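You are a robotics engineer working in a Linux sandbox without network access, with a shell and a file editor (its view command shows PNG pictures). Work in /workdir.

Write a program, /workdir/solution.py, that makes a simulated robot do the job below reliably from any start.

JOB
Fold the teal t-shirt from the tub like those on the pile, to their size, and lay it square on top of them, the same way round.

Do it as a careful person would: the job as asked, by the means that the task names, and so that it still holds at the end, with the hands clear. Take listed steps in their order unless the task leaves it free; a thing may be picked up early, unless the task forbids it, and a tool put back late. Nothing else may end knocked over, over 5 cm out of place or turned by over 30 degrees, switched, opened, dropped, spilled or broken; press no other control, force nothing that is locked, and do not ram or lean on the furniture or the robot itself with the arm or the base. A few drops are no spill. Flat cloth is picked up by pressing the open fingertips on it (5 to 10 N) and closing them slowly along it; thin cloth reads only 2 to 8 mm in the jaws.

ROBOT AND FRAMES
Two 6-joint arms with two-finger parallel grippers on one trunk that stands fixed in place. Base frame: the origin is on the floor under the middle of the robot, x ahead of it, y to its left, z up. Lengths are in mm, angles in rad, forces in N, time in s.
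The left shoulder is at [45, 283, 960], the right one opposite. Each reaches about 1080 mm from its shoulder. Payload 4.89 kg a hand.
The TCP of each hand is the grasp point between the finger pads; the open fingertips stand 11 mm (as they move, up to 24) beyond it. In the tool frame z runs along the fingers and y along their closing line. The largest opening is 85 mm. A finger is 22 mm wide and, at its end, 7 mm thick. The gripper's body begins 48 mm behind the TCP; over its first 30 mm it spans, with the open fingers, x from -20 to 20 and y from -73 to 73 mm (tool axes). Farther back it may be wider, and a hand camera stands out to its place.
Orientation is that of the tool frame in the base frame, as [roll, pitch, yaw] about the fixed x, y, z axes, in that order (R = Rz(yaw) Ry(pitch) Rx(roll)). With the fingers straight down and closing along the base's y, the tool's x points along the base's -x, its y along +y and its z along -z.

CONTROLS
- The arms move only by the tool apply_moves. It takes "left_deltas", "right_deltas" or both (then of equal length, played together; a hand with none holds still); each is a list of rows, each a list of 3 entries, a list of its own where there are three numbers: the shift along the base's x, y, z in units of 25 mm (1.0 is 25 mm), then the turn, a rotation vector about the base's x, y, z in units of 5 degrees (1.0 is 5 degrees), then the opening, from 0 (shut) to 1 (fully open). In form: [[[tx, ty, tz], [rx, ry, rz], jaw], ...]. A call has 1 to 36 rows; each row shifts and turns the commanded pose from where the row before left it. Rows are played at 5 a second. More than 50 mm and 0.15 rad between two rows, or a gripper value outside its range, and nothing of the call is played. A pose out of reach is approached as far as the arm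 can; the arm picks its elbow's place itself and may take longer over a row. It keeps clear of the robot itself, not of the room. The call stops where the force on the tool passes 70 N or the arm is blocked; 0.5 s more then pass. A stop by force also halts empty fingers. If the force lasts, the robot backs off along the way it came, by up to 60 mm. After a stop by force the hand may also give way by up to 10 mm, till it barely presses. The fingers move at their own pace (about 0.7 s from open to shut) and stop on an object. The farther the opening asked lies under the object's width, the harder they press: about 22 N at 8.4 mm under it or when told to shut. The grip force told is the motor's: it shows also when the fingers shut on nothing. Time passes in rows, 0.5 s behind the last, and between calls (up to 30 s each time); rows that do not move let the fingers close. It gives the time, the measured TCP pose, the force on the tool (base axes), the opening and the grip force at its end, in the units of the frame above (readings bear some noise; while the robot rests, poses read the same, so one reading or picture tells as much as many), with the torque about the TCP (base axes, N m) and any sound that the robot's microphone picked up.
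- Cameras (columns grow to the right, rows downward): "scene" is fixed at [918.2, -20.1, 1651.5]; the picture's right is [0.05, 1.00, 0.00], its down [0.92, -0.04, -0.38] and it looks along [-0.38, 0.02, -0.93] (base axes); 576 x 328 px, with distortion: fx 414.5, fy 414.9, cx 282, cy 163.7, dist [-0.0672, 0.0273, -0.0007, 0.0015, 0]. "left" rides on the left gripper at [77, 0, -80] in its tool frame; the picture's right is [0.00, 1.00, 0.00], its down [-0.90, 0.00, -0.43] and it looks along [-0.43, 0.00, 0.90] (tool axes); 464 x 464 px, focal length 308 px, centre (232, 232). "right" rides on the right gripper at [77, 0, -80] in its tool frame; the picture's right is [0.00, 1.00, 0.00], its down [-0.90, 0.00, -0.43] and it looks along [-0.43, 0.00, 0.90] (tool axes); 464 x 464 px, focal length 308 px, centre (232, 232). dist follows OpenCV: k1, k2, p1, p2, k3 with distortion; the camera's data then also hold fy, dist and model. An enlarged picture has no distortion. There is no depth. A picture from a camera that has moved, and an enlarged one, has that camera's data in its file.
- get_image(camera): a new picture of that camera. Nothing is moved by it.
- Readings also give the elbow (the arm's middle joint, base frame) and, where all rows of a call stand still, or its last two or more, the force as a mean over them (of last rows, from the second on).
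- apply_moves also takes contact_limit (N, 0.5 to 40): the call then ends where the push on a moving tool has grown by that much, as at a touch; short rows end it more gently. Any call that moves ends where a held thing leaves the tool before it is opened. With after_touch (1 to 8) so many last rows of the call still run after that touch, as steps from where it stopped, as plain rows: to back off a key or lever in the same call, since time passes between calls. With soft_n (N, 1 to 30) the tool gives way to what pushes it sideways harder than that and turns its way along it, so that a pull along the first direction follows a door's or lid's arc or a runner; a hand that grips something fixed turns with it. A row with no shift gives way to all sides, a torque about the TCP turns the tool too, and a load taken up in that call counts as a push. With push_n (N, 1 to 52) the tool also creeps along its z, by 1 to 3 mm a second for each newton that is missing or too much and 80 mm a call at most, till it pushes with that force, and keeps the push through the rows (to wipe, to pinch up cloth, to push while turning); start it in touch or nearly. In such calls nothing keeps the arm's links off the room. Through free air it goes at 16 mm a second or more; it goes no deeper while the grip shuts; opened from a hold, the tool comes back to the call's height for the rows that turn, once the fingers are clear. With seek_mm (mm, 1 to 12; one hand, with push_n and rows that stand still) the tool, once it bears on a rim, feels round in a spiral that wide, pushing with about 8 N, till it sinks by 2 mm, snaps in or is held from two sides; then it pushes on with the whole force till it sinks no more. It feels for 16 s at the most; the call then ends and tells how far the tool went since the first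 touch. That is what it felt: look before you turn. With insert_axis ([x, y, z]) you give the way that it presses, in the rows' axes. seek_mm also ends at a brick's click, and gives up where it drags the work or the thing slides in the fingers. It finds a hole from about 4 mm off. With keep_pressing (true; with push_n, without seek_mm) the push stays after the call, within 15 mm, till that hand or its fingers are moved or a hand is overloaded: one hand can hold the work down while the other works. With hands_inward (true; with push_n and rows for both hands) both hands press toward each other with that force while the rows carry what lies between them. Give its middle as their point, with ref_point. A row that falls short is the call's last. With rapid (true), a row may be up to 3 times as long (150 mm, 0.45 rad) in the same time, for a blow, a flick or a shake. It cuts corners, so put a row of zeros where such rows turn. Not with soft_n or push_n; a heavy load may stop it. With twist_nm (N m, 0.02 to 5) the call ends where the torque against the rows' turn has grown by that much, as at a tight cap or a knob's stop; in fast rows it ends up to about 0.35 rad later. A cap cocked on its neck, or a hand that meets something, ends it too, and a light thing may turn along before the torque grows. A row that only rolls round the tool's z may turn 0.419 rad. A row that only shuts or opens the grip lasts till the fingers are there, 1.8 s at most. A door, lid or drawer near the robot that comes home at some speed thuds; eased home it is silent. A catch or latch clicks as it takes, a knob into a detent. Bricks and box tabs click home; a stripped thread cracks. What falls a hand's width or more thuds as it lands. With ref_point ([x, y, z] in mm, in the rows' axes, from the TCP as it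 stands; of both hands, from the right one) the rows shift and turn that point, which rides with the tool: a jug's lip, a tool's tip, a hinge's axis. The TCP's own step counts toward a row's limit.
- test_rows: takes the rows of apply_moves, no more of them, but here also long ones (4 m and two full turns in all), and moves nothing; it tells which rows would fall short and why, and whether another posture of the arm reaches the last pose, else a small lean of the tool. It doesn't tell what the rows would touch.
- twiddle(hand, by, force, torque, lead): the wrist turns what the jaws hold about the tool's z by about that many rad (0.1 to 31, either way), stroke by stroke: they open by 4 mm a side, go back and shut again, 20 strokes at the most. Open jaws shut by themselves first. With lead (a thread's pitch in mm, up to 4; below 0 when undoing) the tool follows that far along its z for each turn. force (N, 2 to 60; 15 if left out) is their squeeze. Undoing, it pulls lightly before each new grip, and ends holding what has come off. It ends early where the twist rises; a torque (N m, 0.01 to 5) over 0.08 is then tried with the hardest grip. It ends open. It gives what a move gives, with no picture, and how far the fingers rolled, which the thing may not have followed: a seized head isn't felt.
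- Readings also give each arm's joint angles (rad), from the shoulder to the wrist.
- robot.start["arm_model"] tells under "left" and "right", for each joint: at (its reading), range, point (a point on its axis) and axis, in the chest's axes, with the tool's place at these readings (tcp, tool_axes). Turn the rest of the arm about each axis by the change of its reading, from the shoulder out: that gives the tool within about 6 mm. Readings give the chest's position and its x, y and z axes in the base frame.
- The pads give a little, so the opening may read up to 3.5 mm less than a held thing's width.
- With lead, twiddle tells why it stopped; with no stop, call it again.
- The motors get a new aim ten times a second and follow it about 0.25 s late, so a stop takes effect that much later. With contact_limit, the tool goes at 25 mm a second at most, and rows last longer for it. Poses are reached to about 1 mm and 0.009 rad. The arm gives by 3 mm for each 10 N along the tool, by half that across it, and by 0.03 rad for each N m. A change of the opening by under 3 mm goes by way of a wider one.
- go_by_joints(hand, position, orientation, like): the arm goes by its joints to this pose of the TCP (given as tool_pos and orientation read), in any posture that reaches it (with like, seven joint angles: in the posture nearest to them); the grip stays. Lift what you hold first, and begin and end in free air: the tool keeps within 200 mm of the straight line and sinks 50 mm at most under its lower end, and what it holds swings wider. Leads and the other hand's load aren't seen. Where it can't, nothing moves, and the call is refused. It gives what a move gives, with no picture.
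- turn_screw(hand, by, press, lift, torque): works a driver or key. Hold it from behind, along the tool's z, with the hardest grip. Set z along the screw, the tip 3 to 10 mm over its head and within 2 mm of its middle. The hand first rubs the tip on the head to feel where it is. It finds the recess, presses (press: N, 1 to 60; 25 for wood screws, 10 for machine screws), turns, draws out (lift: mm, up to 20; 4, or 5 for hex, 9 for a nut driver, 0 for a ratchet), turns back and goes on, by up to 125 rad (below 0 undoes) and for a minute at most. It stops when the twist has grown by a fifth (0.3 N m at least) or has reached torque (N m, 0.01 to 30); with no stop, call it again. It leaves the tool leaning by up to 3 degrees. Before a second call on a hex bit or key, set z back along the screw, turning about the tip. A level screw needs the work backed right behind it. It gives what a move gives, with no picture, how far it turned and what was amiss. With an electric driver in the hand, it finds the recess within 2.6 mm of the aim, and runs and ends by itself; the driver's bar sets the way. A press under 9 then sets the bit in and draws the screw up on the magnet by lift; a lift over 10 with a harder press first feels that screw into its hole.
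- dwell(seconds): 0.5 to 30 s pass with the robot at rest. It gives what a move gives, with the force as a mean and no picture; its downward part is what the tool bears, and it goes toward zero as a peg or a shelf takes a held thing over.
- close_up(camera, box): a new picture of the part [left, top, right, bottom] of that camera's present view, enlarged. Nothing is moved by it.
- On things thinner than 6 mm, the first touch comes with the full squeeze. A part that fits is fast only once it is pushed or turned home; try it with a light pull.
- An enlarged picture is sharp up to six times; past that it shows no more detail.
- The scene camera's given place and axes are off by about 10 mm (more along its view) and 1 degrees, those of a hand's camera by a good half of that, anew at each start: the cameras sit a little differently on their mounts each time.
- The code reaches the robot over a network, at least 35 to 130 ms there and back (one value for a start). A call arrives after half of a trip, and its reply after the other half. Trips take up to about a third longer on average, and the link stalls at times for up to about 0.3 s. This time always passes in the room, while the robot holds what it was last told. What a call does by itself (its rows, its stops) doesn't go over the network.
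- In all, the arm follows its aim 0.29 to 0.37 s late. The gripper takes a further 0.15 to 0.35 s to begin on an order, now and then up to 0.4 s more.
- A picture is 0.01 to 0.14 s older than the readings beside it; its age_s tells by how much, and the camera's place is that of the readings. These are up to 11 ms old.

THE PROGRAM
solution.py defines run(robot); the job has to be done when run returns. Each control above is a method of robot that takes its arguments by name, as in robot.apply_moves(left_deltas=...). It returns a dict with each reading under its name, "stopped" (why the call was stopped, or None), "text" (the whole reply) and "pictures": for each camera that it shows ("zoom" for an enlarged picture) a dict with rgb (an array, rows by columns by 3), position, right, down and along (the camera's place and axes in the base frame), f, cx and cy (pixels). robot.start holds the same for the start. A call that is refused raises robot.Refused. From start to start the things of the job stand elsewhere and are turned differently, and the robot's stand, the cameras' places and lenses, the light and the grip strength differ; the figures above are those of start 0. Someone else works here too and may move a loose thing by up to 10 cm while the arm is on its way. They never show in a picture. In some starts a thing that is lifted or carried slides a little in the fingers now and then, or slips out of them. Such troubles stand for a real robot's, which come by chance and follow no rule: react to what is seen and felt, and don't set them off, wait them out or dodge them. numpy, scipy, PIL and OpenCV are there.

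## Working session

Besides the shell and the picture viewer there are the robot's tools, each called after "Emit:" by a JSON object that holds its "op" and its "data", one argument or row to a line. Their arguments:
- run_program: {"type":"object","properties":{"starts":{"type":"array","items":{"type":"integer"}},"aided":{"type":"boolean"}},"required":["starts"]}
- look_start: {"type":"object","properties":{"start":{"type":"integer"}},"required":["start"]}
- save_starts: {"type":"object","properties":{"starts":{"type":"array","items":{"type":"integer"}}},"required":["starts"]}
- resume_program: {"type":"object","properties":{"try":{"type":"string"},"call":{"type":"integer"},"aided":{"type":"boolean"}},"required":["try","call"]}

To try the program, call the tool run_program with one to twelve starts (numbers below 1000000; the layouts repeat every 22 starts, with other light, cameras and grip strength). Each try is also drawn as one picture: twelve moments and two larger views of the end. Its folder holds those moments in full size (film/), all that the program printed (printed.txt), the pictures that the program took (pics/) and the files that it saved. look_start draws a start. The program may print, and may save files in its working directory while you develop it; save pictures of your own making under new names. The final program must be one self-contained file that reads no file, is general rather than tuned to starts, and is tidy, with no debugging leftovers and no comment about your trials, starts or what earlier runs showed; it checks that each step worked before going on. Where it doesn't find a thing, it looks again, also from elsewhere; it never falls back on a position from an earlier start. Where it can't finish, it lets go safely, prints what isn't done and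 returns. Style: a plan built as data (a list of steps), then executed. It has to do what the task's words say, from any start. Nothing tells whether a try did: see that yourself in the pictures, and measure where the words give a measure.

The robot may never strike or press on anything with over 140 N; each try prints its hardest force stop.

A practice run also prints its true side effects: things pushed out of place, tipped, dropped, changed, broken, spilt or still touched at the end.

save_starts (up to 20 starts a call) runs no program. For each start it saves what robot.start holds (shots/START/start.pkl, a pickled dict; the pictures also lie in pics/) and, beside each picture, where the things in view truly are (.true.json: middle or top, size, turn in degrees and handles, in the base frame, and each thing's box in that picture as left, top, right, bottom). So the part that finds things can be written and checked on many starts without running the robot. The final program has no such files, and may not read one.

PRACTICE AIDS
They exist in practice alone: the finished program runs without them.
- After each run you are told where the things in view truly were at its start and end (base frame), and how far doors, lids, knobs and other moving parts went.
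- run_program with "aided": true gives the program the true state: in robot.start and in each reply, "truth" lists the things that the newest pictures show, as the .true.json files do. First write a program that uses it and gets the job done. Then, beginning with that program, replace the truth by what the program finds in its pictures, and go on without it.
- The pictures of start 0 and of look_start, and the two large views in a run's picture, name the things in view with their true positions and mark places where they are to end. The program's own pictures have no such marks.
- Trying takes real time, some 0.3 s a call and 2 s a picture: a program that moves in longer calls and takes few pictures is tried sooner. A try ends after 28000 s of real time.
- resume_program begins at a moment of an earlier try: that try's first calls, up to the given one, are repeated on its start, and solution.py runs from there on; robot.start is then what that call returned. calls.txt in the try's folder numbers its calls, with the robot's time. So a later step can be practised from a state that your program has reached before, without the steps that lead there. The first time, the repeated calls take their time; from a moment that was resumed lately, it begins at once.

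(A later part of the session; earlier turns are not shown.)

View /workdir/pics/m.png

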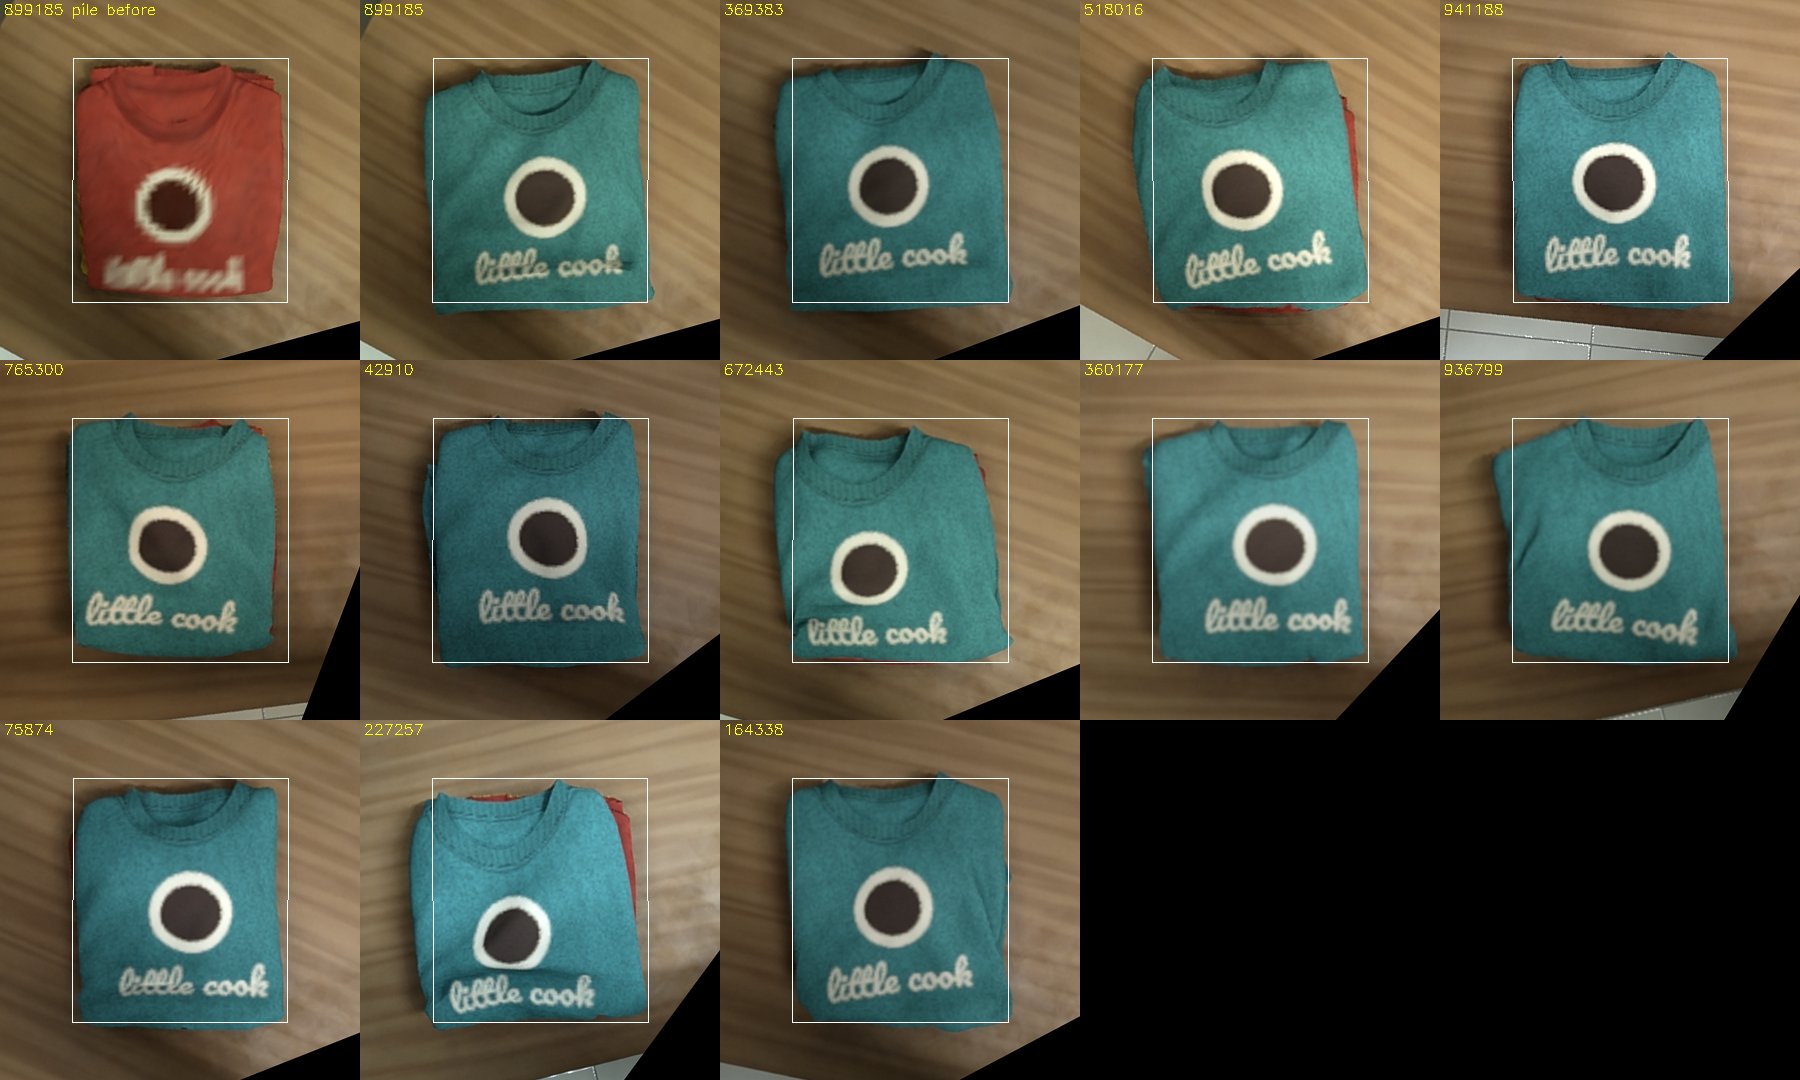

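```bash
cd /workdir; ls runs/030_start672443; cat runs/030_start672443/printed.txt; ls runs/030_start672443/pics | head -60; wc -l solution.py
```

```text
calls.txt
film
film.png
pics
printed.txt
solution.py
Could not feel the table: the table was not felt where it was seen
The shirt lies folded on the pile.
000_left.json
000_left.png
000_right.json
000_right.png
000_scene.json
000_scene.png
003_left.json
003_left.png
006_left.json
006_left.png
008_left.json
008_left.png
010_left.json
010_left.png
013_left.json
013_left.png
015_left.json
015_left.png
018_left.json
018_left.png
020_right.json
020_right.png
023_right.json
023_right.png
034_left.json
034_left.png
037_left.json
037_left.png
039_left.json
039_left.png
041_left.json
041_left.png
044_left.json
044_left.png
046_left.json
046_left.png
049_left.json
049_left.png
051_right.json
051_right.png
054_right.json
054_right.png
060_left.json
060_left.png
069_left.json
069_left.png
072_left.json
072_left.png
083_left.json
083_left.png
092_right.json
092_right.png
104_left.json
104_left.png
106_left.json
106_left.png
118_left.json
118_left.png
129_left.json
129_left.png
1310 solution.py
```

```bash
cd /workdir; sed -n 1,62p runs/030_start672443/calls.txt | cut -c1-220; grep -n "not felt" -B32 -A12 solution.py
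```

```text
1 1.6 s apply_moves
2 3.9 s apply_moves
3 3.9 s get_image
4 6.2 s apply_moves
5 6.2 s get_image
6 8.5 s apply_moves
7 8.5 s get_image
8 10.8 s apply_moves
9 10.8 s get_image
10 14.0 s apply_moves
11 14.0 s get_image
12 17.1 s apply_moves
13 17.1 s get_image
14 20.1 s apply_moves
15 20.2 s get_image
16 22.7 s apply_moves
17 22.8 s get_image
18 25.2 s apply_moves
19 25.3 s get_image
20 28.0 s apply_moves
21 31.3 s apply_moves
22 32.9 s apply_moves
23 33.9 s dwell
24 35.0 s apply_moves
25 36.4 s apply_moves
26 37.8 s apply_moves
27 40.2 s apply_moves
28 40.3 s get_image
29 42.5 s apply_moves
30 42.6 s get_image
31 44.8 s apply_moves
32 44.9 s get_image
33 47.1 s apply_moves
34 47.1 s get_image
35 49.6 s apply_moves
36 49.6 s get_image
37 51.8 s apply_moves
38 51.8 s get_image
39 54.9 s apply_moves
40 54.9 s get_image
41 57.4 s apply_moves
42 57.5 s get_image
43 59.9 s apply_moves
44 60.0 s get_image
45 62.6 s apply_moves
46 65.5 s apply_moves
47 66.9 s apply_moves
48 68.7 s apply_moves
49 68.8 s get_image
50 70.8 s apply_moves
51 73.7 s apply_moves
52 75.5 s apply_moves
53 79.8 s apply_moves
54 82.4 s apply_moves
55 84.7 s apply_moves
56 84.7 s get_image
57 86.8 s apply_moves
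58 86.8 s get_image
59 89.9 s apply_moves
60 91.1 s apply_moves
61 94.6 s apply_moves
62 103.5 s apply_moves
803-        self.go({RIGHT: [self.standby[RIGHT]], LEFT: [pose(arms.at(LEFT), 1180, 0)]}, BRISK, jaw={LEFT: 1, RIGHT: 1})
804-        views = [self.look(xy + aside, SURVEY_LEVEL, SURVEY_HEIGHT, yaw) for xy, yaw in SURVEY]
805-        table = Table(views, calibrate(views, self.mounts[LEFT]))
806-        self.work = Box((max(table.low[0] + 270, 520, 520 + 0.2 * table.low[1]), table.low[1] + 275), heading(WORK_BEARING))
807-        self.standby = {LEFT: pose((450, table.low[1] + 600), table.z + 350, 0),
808-                        RIGHT: pose((430, table.low[1] - 260), table.z + 340, 30)}
809-        near = table.places["pile"]
810-        close = [self.look(near, table.z + 40, 400, bearing(outward(LEFT, near)) + turn) for turn in (75, -75)]
811-        points = calibrate(views + close, self.mounts[LEFT])
812-        self.table = table = Table(views, points)
813-        above = points[(np.linalg.norm(points[:, :2] - near, axis=1) < 90) & (points[:, 2] > table.z + 5), 2]
814-        if len(above) < 8:
815-            raise Unseen("the pile's height was not found")
816-        self.pile_z = np.median(above)
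817-        self.pile = find_pile(close[-1], near, self.pile_z)
818-        self.tub, self.shirt_place = Box(table.places["tub"], heading(0)), table.places["shirt"]
819-        arms.floor, arms.wall, arms.blocks["pile"] = table.z, table.high[0], (self.pile, self.pile_z)
820-        between = (self.shirt_place + self.tub.middle) / 2
821-        others = [self.look(between, table.z, 450, yaw, RIGHT) for yaw in (100, -10)]
822-        calibrate(views + others, self.mounts[RIGHT])
823-
824-    def feel_table(self):
825-        """Touches a bare spot, since the hands and the cameras differ a little about heights."""
826-        table = self.table
827-        bare = table.chart.xy[ndimage.binary_erosion(table.bare, disc(22)) & table.holds(table.chart.xy, 110)]
828-        xy = bare[np.argmin(np.linalg.norm(bare - self.work.point(0, 200), axis=1))]
829-        spot = pose(xy, table.z - OPEN_TIPS, bearing(outward(LEFT, xy)))
830-        self.go({LEFT: [raised(spot, 200), raised(spot, 45)], RIGHT: [self.standby[RIGHT]]}, BRISK, jaw={LEFT: 1.0})
831-        touched = self.go({LEFT: [raised(spot, -20)]}, GENTLE, exact=True, contact_limit=3)
832-        felt = self.arms.at(LEFT)[2] + OPEN_TIPS
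833-        self.go({LEFT: [raised(spot, 170)]}, BRISK)
834-        if not touched or abs(felt - table.z) > 19:
835:            raise Trouble("the table was not felt where it was seen")
836-        self.z = self.arms.floor = felt
837-        self.pile_top = felt + self.pile_z - table.z + 5
838-
839-    # ------------------------------------------------------------ the tub
840-
841-    def see_tub(self):
842-        """Finds the tub. Its far side may not show against the wall, so a size once seen is kept."""
843-        z = self.table.z + TUB_HEIGHT
844-        tub = self.seek(self.tub.middle, lambda xy: find_tub(self.table, self.look(xy, z, 420), xy, self.tub.way), 55)
845-        whole = self.tub_home or tub
846-        hidden = np.sign(left_of(tub.way)[0]) * (whole.width - tub.width) / 2
847-        self.tub = Box(tub.point(0, hidden), tub.way, whole.length, whole.width)
```

View /workdir/runs/030_start672443/film.png

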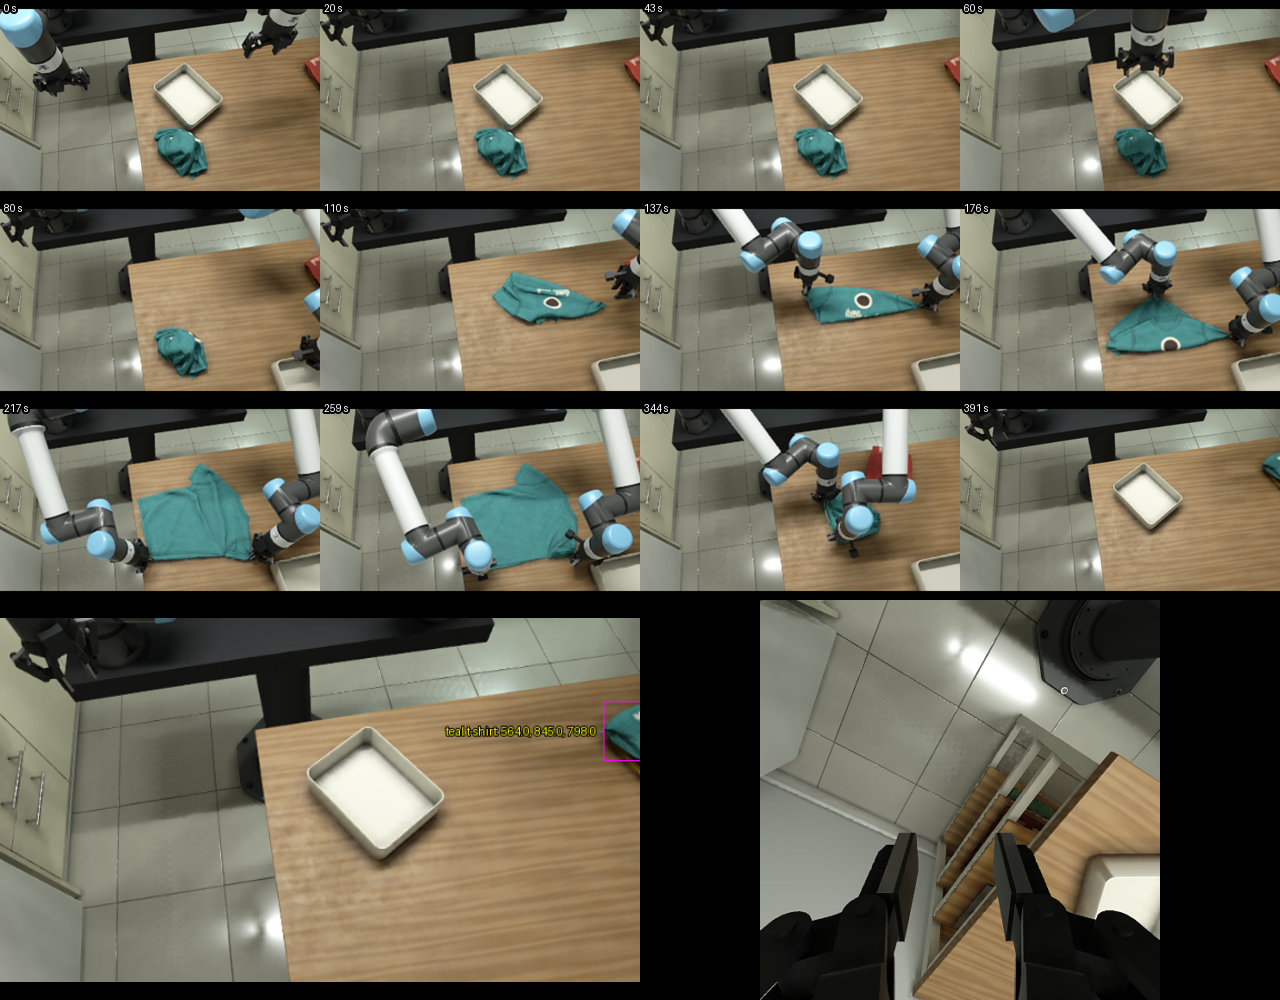

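View /workdir/runs/030_start227257/film.png

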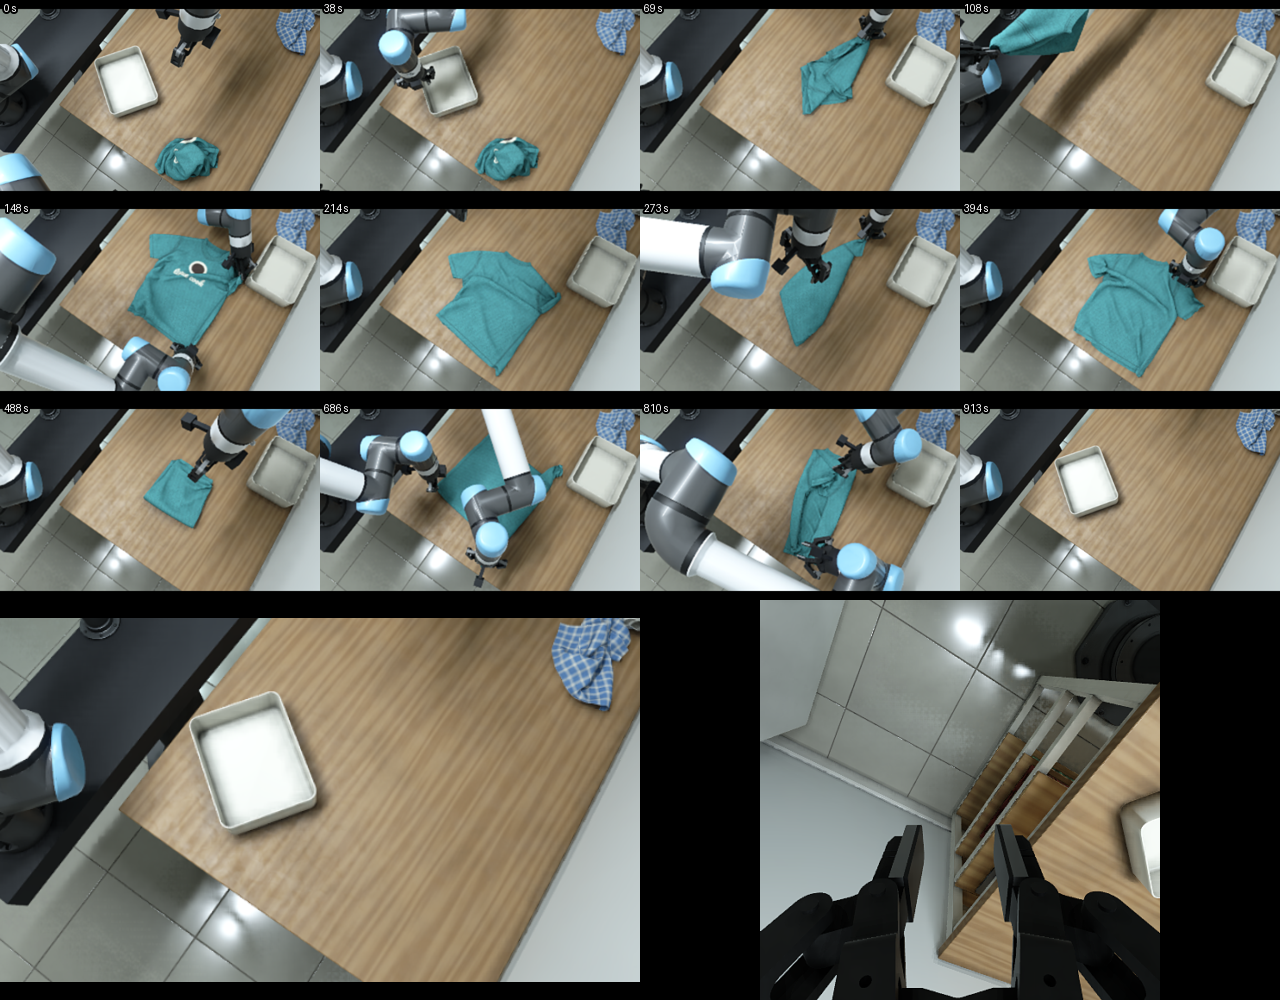

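View /workdir/runs/030_start518016/film.png

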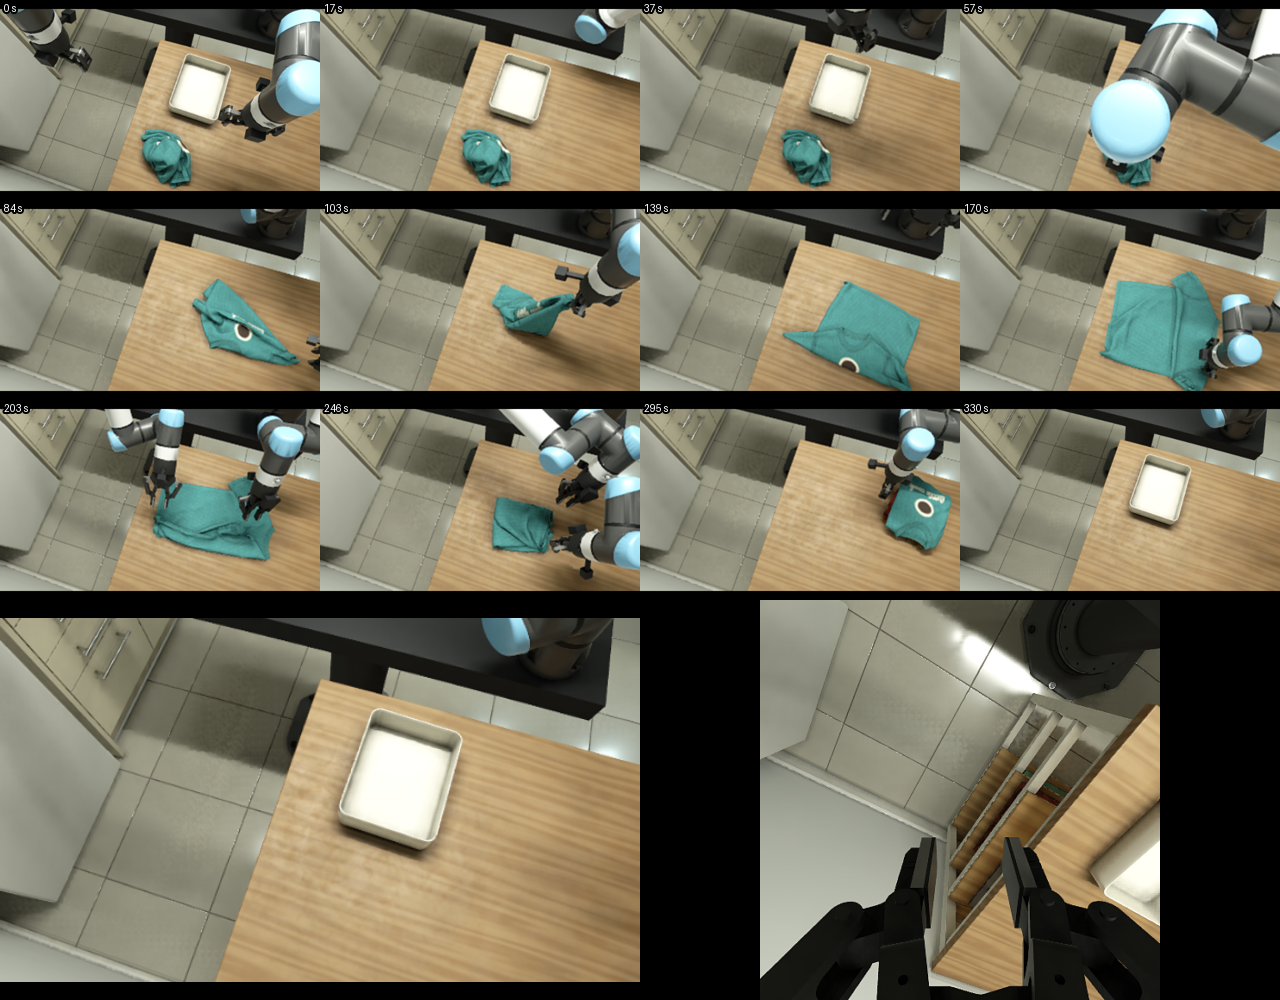

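```bash
cd /workdir; sed -n 1,420p solution.py
```

```text
"""Unfold a crumpled t-shirt, fold it like those on the pile and lay it on top of them."""
from contextlib import suppress
from itertools import product

import cv2
import numpy as np
from scipy import ndimage
from scipy.optimize import least_squares
from scipy.spatial.transform import Rotation

LEFT, RIGHT = HANDS = "left", "right"
SIDE = {LEFT: 1, RIGHT: -1}
UP = np.array([0.0, 0.0, 1.0])


class Trouble(Exception):
    """A step did not work."""


class Unseen(Trouble):
    """A picture does not show what was looked for."""


def unit(v):
    v = np.asarray(v, float)
    return v / np.linalg.norm(v)


def heading(degrees):
    return np.stack([np.cos(np.radians(degrees)), np.sin(np.radians(degrees))], axis=-1)


def bearing(v):
    return np.degrees(np.arctan2(np.asarray(v)[..., 1], np.asarray(v)[..., 0]))


def left_of(v):
    return np.array([-v[1], v[0]])


def nearest_turn(angle, to, period=360.0):
    return to + (angle - to + period / 2) % period - period / 2


def dot(a, b):
    return (a * b).sum(axis=-1)


class Box:
    """A rectangle on the table: its middle, the unit vector along it, its length and its width."""

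    def __init__(self, middle, way, length=0.0, width=0.0):
        self.middle, self.way, self.length, self.width = np.array(middle, float), unit(way), length, width

    def point(self, along, across=0.0):
        return self.middle + along * self.way + across * left_of(self.way)

    def local(self, points):
        return (np.asarray(points) - self.middle) @ np.stack([self.way, left_of(self.way)], axis=1)

    def distance(self, points):
        return np.linalg.norm((abs(self.local(points)) - (self.length / 2, self.width / 2)).clip(0), axis=-1)


# ---------------------------------------------------------------- arms
# A pose is [x, y, z, yaw, lean_x, lean_y]: the place of the shut fingertips, which point down,
# are turned by yaw and then lean by so many degrees toward x and y. They close across the yaw's
# heading, and the hand's camera sits behind it.

ARM_FOOT = {LEFT: np.array([60.0, 420.0, 960.0]), RIGHT: np.array([60.0, -420.0, 960.0])}
UPPER_ARM, FOREARM, WRIST_STEP, ARM_SIDESTEP, TOOL_LENGTH = 425.0, 392.0, 100.0, 134.0, 266.0
SHUT_TIPS = 24.0            # how far the shut fingertips stand beyond the TCP
LINK_BALLS = [(65, 2), (62, 6), (60, 2), (48, 7), (45, 2), (45, 2)]     # radius and number, link by link
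HAND_BALLS = np.array([[0, 0, -224, 42], [0, 0, -184, 42], [0, 0, -144, 42],
                       [0, 45, -86, 28], [0, -45, -86, 28], [77, 0, -112, 28]], float)
RADII = np.r_[np.repeat(*zip(*LINK_BALLS)), HAND_BALLS[:, 3]]
BRISK, CARRY, GENTLE = 95.0, 45.0, 25.0     # mm a row
STILL = [[0, 0, 0], [0, 0, 0]]


def pose(xy, z, yaw, lean=(0.0, 0.0)):
    return np.array([xy[0], xy[1], z, yaw, lean[0], lean[1]], float)


def raised(p, by):
    return p + np.array([0, 0, by, 0, 0, 0])


def tool_turn(p):
    lean = Rotation.from_rotvec(p[..., [5, 4, 3]] * (1, -1, 0), degrees=True)
    return lean * Rotation.from_rotvec(p[..., 3:4] * UP, degrees=True) * Rotation.from_euler("y", np.pi)


def outward(hand, xy):
    return unit(np.asarray(xy[:2]) - ARM_FOOT[hand][:2])


def wrist_yaw(hand, xy, yaw, period=360.0):
    """Of the equal yaws, the one nearest the middle of the wrist's range."""
    return nearest_turn(yaw, bearing(outward(hand, xy)) + 12 * SIDE[hand], period)


class Posture:
    """How an arm stands for each of many poses: its stretch, its wrist's twist and balls that fill it."""

    def __init__(self, hand, poses):
        poses = np.atleast_2d(poses)
        axes = tool_turn(poses).as_matrix()
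        fingers, foot = axes[..., 2], ARM_FOOT[hand]
        self.wrist = poses[:, :3] - TOOL_LENGTH * fingers
        reach = self.wrist - foot
        radius = np.hypot(reach[:, 0], reach[:, 1]).clip(ARM_SIDESTEP)
        swing = bearing(reach) + SIDE[hand] * np.degrees(np.arcsin(ARM_SIDESTEP / radius))
        ahead = np.c_[heading(swing), 0 * swing]
        inward = SIDE[hand] * np.cross(ahead, UP)
        pitch = np.arctan2(dot(fingers, ahead), -fingers[:, 2])[:, None]
        step = np.cos(pitch) * ahead + np.sin(pitch) * UP
        out, up = dot(reach - WRIST_STEP * step, ahead).clip(1), (reach - WRIST_STEP * step)[:, 2]
        span = np.hypot(out, up)
        self.stretch = span / (UPPER_ARM + FOREARM)
        twist = np.degrees(np.arctan2(-dot(axes[..., 1], step), -dot(axes[..., 0], step)))
        self.twist = nearest_turn(twist, poses[:, 3] - swing)
        rise = (np.arctan2(up, out) + np.arccos(
            ((span ** 2 + UPPER_ARM ** 2 - FOREARM ** 2) / (2 * span * UPPER_ARM)).clip(-1, 1)))[:, None]
        shoulder = foot + ARM_SIDESTEP * inward
        elbow = shoulder + UPPER_ARM * (np.cos(rise) * ahead + np.sin(rise) * UP)
        knuckle = self.wrist - WRIST_STEP * step
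        joints = [foot, shoulder, elbow, elbow - ARM_SIDESTEP * inward, knuckle - ARM_SIDESTEP * inward, knuckle, self.wrist]
        balls = [a + (b - a) * (k + 1) / n for a, b, (_, n) in zip(joints, joints[1:], LINK_BALLS) for k in range(n)]
        self.balls = np.stack(balls + [poses[:, :3] + axes @ ball[:3] for ball in HAND_BALLS], axis=1)


def in_reach(hand, p):
    return 0.22 < Posture(hand, p).stretch[0] < 0.965


def eased(n):
    """Speeds for n rows that start softly and end more softly still."""
    return np.minimum(np.arange(1, n + 1) / 2, np.arange(n, 0, -1) ** 1.5 / 5).clip(0, 1)


class Arms:
    """Moves the hands along paths of poses, clear of each other and of the room."""

    def __init__(self, robot):
        self.robot = robot
        self.now = robot.start
        self.jaw = {h: min(1.0, self.now[h + "_width"] / 85.0) for h in HANDS}
        self.floor, self.wall, self.blocks = 0.0, 1e4, {}

    def at(self, hand):
        turn = Rotation.from_euler("xyz", self.now[hand + "_orientation"])
        fingers = turn.apply(UP)
        tips = self.now[hand + "_tool_pos"] + SHUT_TIPS * fingers
        lean = fingers[:2] / max(1e-9, np.hypot(*fingers[:2])) * np.degrees(np.arccos(min(1, -fingers[2])))
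        p = pose(tips, tips[2], 0, lean)
        p[3] = -(tool_turn(p).inv() * turn).as_rotvec(degrees=True)[2]
        twist = Posture(hand, p).twist[0]
        p[3] += nearest_turn(twist, 0) - twist
        return p

    def width(self, hand):
        return self.now[hand + "_width"]

    def strain(self, pairs):
        """How badly each pair of poses breaks the arms' limits or comes too near to anything."""
        flat = pairs.reshape(-1, 2, 6)
        left, right = postures = [Posture(hand, flat[:, k]) for k, hand in enumerate(HANDS)]
        a, b = left.balls.astype(np.float32), right.balls.astype(np.float32)
        apart = np.sqrt((dot(a, a)[:, :, None] + dot(b, b)[:, None] - 2 * a @ b.transpose(0, 2, 1)).clip(0))
        faults = [(50 - (apart - (RADII[:, None] + RADII).astype(np.float32)).min(axis=(1, 2))) / 5]
        for k, arm in enumerate(postures):
            balls, radii = arm.balls[:, -10:], RADII[-10:]
            free = np.minimum(balls[..., 2] - self.floor, self.wall - 25 - balls[..., 0])
            for box, top in self.blocks.values():
                free = np.minimum(free, np.hypot(box.distance(balls[..., :2]), (balls[..., 2] - top).clip(0)) - 5)
            faults += [(arm.stretch - 0.96) / 0.005, (0.25 - arm.stretch) / 0.01, (180 - arm.wrist[:, 0]) / 8,
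                       (abs(arm.twist) - 162) / 2, (np.hypot(*flat[:, k, 4:].T) - 60) / 2, (14 - (free - radii).min(axis=1)) / 2]
        return (np.clip(faults, 0, None) ** 2).sum(axis=0).reshape(pairs.shape[:-2])

    def settle(self, wishes, moving, pinching=False):
        """Turns and leans the moving hands as little as frees them of strain. wishes holds options
        of stations of pose pairs; gives the best option. A pinch keeps both fingertips level."""
        chance = np.random.default_rng(0)
        best, moving = wishes.copy(), np.array([h in moving for h in HANDS])
        for spread in np.geomspace(24, 1.5, 16):
            nudges = chance.normal(size=(40, 1, 1, 2, 3)) * moving[:, None] * (chance.random((40, 1, 1, 2, 1)) < 0.7)
            nudges[0] = 0
            nudged = best + np.concatenate([0 * nudges, spread * nudges], axis=-1)
            if pinching:
                first = nudged[:, :, 0]
                level = heading(first[..., 3])
                first[..., moving, 4:] = (level * dot(first[..., 4:], level)[..., None])[..., moving, :]
            change = nudged - wishes
            others = np.pad(best - wishes, [(0, 0), (1, 1), (0, 0), (0, 0)], "edge")
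            strain = self.strain(nudged)
            cost = strain + (change ** 2 + (change - others[:, :-2]) ** 2 + (change - others[:, 2:]) ** 2).sum(axis=(-1, -2)) / 400
            pick = cost.argmin(axis=0)[None]
            best = np.take_along_axis(nudged, pick[..., None, None], axis=0)[0]
        option = cost.min(axis=0).sum(axis=1).argmin()
        return best[option], np.take_along_axis(strain, pick, axis=0)[0, option].max()

    def paired(self, paths):
        """The hands' paths side by side; a hand whose path has ended, or that has none, waits."""
        count = max(len(path) for path in paths.values())
        return np.stack([(list(paths.get(h, [])) + [paths.get(h, [self.at(h)])[-1]] * count)[:count] for h in HANDS], axis=1)

    def plan(self, routes):
        """The handiest of several routes that begin with a pinch, with either side of each hand ahead."""
        options = []
        for route in routes:
            for halves in product((-90, 90), repeat=len(route)):
                turned = {}
                for (hand, path), half in zip(route.items(), halves):
                    path = np.array(path)
                    yaw = (path[:, 3].min() + path[:, 3].max()) / 2
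                    path[:, 3] += wrist_yaw(hand, path[:, :2].mean(axis=0), yaw - half, 180) + half - yaw
                    turned[hand] = path
                options.append(self.paired(turned))
        best, strain = self.settle(np.array(options), routes[0], pinching=True)
        if strain > 30:
            raise Trouble("the hands cannot get at the cloth")
        return {h: list(best[:, HANDS.index(h)]) for h in routes[0]}

    def play(self, rows, per_call=36, **options):
        for first in range(0, len(next(iter(rows.values()))), per_call):
            part = {h: r[first:first + per_call] for h, r in rows.items()}
            self.now = self.robot.apply_moves(**{h + "_deltas": r for h, r in part.items()}, **options)
            self.jaw.update({h: r[-1][2] for h, r in part.items()})
            if self.now["stopped"]:
                break
        return self.now["stopped"]

    def move(self, paths, pace=CARRY, jaw=None, release=None, exact=False, **options):
        """Takes each hand through its poses, all in step, easing in and out. jaw sets openings on
        the way. release opens hands that far before they start, and keeps it for the first leg."""
        release = release or {}
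        jaw = {**self.jaw, **release, **(jaw or {})}
        corners = self.paired({h: [self.at(h), *path] for h, path in paths.items()})
        per_row = np.array([pace] * 3 + [7.5 * max(1.0, pace / CARRY)] * 3)

        def durations(way):
            return np.linalg.norm((np.diff(way, axis=0) / per_row).reshape(-1, 4, 3), axis=2).max(axis=1) + 1e-3

        pieces = (durations(corners) * pace // 120).astype(int) + 1
        way = np.concatenate([corners[:1]] + [np.linspace(a, b, n + 1)[1:] for a, b, n in zip(corners, corners[1:], pieces)])
        if not exact and self.strain(way[1:]).max() > 1:
            way[1:] = self.settle(way[None, 1:], paths)[0]
        marks = np.r_[0, np.cumsum(durations(way))]
        n = int(marks[-1]) + 2
        while eased(n).sum() < marks[-1]:
            n += 1
        times = np.r_[0, np.cumsum(eased(n))] / eased(n).sum() * marks[-1]
        rows = {}
        for hand in paths:
            steps = np.stack([np.interp(times, marks, column) for column in way[:, HANDS.index(hand)].T], axis=1)
            turns = tool_turn(steps)
            shifts = np.diff(steps[:, :3] - SHUT_TIPS * turns.apply(UP), axis=0) / 25
            rolls = (turns[1:] * turns[:-1].inv()).as_rotvec(degrees=True) / 5
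            early = float(release.get(hand, jaw[hand]))
            openings = np.where((times[:-1] < marks[pieces[0]]) & (len(pieces) > 1), early, float(jaw[hand]))
            rows[hand] = [STILL + [early]] * bool(release) + [
                list(row) for row in zip(shifts.tolist(), rolls.tolist(), openings.tolist())]
        if pace > CARRY:
            options["rapid"] = True
        return self.play(rows, int(170 // pace) if "contact_limit" in options else 36, **options)

    def set_jaws(self, jaw):
        return self.play({h: [STILL + [float(j)]] * 2 for h, j in jaw.items()})

    def rest(self):
        self.now = self.robot.dwell(seconds=0.5)


# ---------------------------------------------------------------- pictures

CAMERA_IN_TOOL = np.array([77.0, 0.0, -80.0 - SHUT_TIPS])
CLEAR_RAY = np.array([-0.2, 0.0, 0.98])     # the middle of what the fingers leave free, in tool axes


def look_pose(hand, xy, z, height, yaw):
    """A pose from which the hand's camera, so high over z, has xy in the clear part of its view."""
    for lean in range(-8, 50, 2):
        p = pose(xy, z, wrist_yaw(hand, xy, yaw), heading(yaw) * min(lean, 0) + outward(hand, xy) * max(lean, 0))
        turn = tool_turn(p)
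        ray = turn.apply(CLEAR_RAY)
        p[:3] += ray * height / ray[2] - turn.apply(CAMERA_IN_TOOL)
        if in_reach(hand, p):
            break
    return p


class View:
    """A hand camera's picture. mount is the camera's small turn (degrees) and shift on its bracket."""

    def __init__(self, picture, mount):
        self.rgb = np.ascontiguousarray(picture["rgb"])
        self.f, self.middle = picture["f"], np.array([picture["cx"], picture["cy"]]) - 0.5
        self.told_axes = np.stack([picture["right"], picture["down"], picture["along"]], axis=1)
        self.told_place = np.array(picture["position"], float)
        self.mount = mount
        rows, columns = np.indices(self.rgb.shape[:2]) / len(self.rgb)
        self.clear = ((rows < 0.58) | (abs(columns - 0.5) < 0.22)) & (rows < 0.95)
        self.features = None

    def placed(self, mount):
        return (self.told_place + self.told_axes @ mount[3:],
                self.told_axes @ Rotation.from_rotvec(mount[:3], degrees=True).as_matrix())

    def pixels(self, points):
        place, axes = self.placed(self.mount)
        local = (points - place) @ axes
        return (self.f * local[..., :2] / np.maximum(local[..., 2:], 1e-3) + self.middle).clip(-1e4, 1e4)

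    def find_features(self):
        if self.features is None:
            sift = cv2.SIFT_create(1500, contrastThreshold=0.008)
            spots, looks = sift.detectAndCompute(cv2.cvtColor(self.rgb, cv2.COLOR_RGB2GRAY), self.clear.astype(np.uint8))
            pixels = np.array([s.pt for s in spots]).reshape(-1, 2) - 0.25
            self.features = np.c_[(pixels - self.middle) / self.f, np.ones(len(pixels))], looks
        return self.features


def calibrate(views, mount):
    """Fits one camera's mount so that the views' rays meet, and gives the points where they do."""
    pairs = []
    for i, one in enumerate(views):
        for j, other in enumerate(views[:i]):
            (rays_a, looks_a), (rays_b, looks_b) = one.find_features(), other.find_features()
            if len(rays_a) > 1 and len(rays_b) > 1 and (one.mount is mount or other.mount is mount):
                pairs += [(i, j, *rays_a[best.queryIdx], *rays_b[best.trainIdx])
                          for best, second in cv2.BFMatcher().knnMatch(looks_a, looks_b, k=2)
                          if best.distance < 0.8 * second.distance]
    if len(pairs) < 60:
        raise Trouble("the pictures show too little in common")

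    def meet(guess, pairs):
        places, axes = map(np.array, zip(*[v.placed(guess if v.mount is mount else v.mount) for v in views]))
        i, j = pairs[:, :2].astype(int).T
        a, b = np.einsum("nij,nj->ni", axes[i], pairs[:, 2:5]), np.einsum("nij,nj->ni", axes[j], pairs[:, 5:])
        normal, base = np.cross(a, b), places[j] - places[i]
        size = (normal ** 2).sum(axis=1) + 1e-12
        along = (np.cross(base, b) * normal).sum(axis=1) / size
        return (base * normal).sum(axis=1) / np.sqrt(size), places[i] + a * along[:, None]

    pairs = np.array(pairs)
    miss, points = meet(np.zeros(6), pairs)
    pairs = pairs[(abs(miss) < 25) & (points[:, 2] > 400) & (points[:, 2] < 1000)]
    likely = np.array([0.6, 0.6, 0.6, 5, 5, 5])
    mount[:] = least_squares(lambda m: np.r_[meet(m, pairs)[0], m / likely], np.zeros(6), loss="cauchy", f_scale=1.5).x
    miss, points = meet(mount, pairs)
    return points[abs(miss) < 1.5]


def tint(rgb):
    """Red and blue against green, as logarithms: the same in light and shade."""
    level = np.log(np.asarray(rgb, np.float32) + 3)
    return level[..., [0, 2]] - level[..., [1]]


class Chart:
    """A level plane seen from straight above, in cells of so many mm."""

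    def __init__(self, low, high, z, cell):
        self.low, self.cell, self.z = np.array(low, float), cell, z
        self.xy = self.low + cell * np.stack(np.indices(np.ceil((np.array(high) - self.low) / cell).astype(int)), axis=-1)

    def draw(self, view):
        """The view's colours on the plane, and which cells it sees."""
        pixels = view.pixels(np.dstack([self.xy, np.full(self.xy.shape[:2], self.z)])).astype(np.float32)
        rgb = cv2.remap(cv2.GaussianBlur(view.rgb, (0, 0), 0.6), pixels, None, cv2.INTER_LINEAR)
        return rgb, cv2.remap(view.clear.astype(np.uint8), pixels, None, cv2.INTER_NEAREST) > 0

    def outline(self, mask):
        rings = cv2.findContours(mask.astype(np.uint8), cv2.RETR_EXTERNAL, cv2.CHAIN_APPROX_NONE)[0]
        return self.low + self.cell * max(rings, key=len)[:, 0, ::-1]

    def area(self, mask):
        return mask.sum() * self.cell ** 2


def disc(radius):
    return cv2.getStructuringElement(cv2.MORPH_ELLIPSE, (2 * radius + 1, 2 * radius + 1))


def opened(mask, radius):
    return cv2.morphologyEx(mask.astype(np.uint8), cv2.MORPH_OPEN, disc(radius)) > 0


def closed(mask, radius):
    return cv2.morphologyEx(mask.astype(np.uint8), cv2.MORPH_CLOSE, disc(radius)) > 0


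def largest(mask):
    labels, count = ndimage.label(mask)
    if not count:
        return mask
    return ndimage.binary_fill_holes(labels == 1 + np.argmax(np.bincount(labels.ravel())[1:]))


def hull_of(mask):
    hull = np.zeros(mask.shape, np.uint8)
    if mask.any():
        cv2.fillConvexPoly(hull, cv2.convexHull(np.argwhere(mask)[:, ::-1].astype(np.int32)), 1)
    return hull > 0


TUB_HEIGHT = 70.0


def is_teal(rgb):
    red, blue = np.moveaxis(tint(rgb), -1, 0)
    return (red < -0.3) & (blue > -0.35) & (blue < 0.2)


def is_red(rgb):
    red, blue = np.moveaxis(tint(rgb), -1, 0)
    return (red > 0.6) & (blue > -0.45)
```

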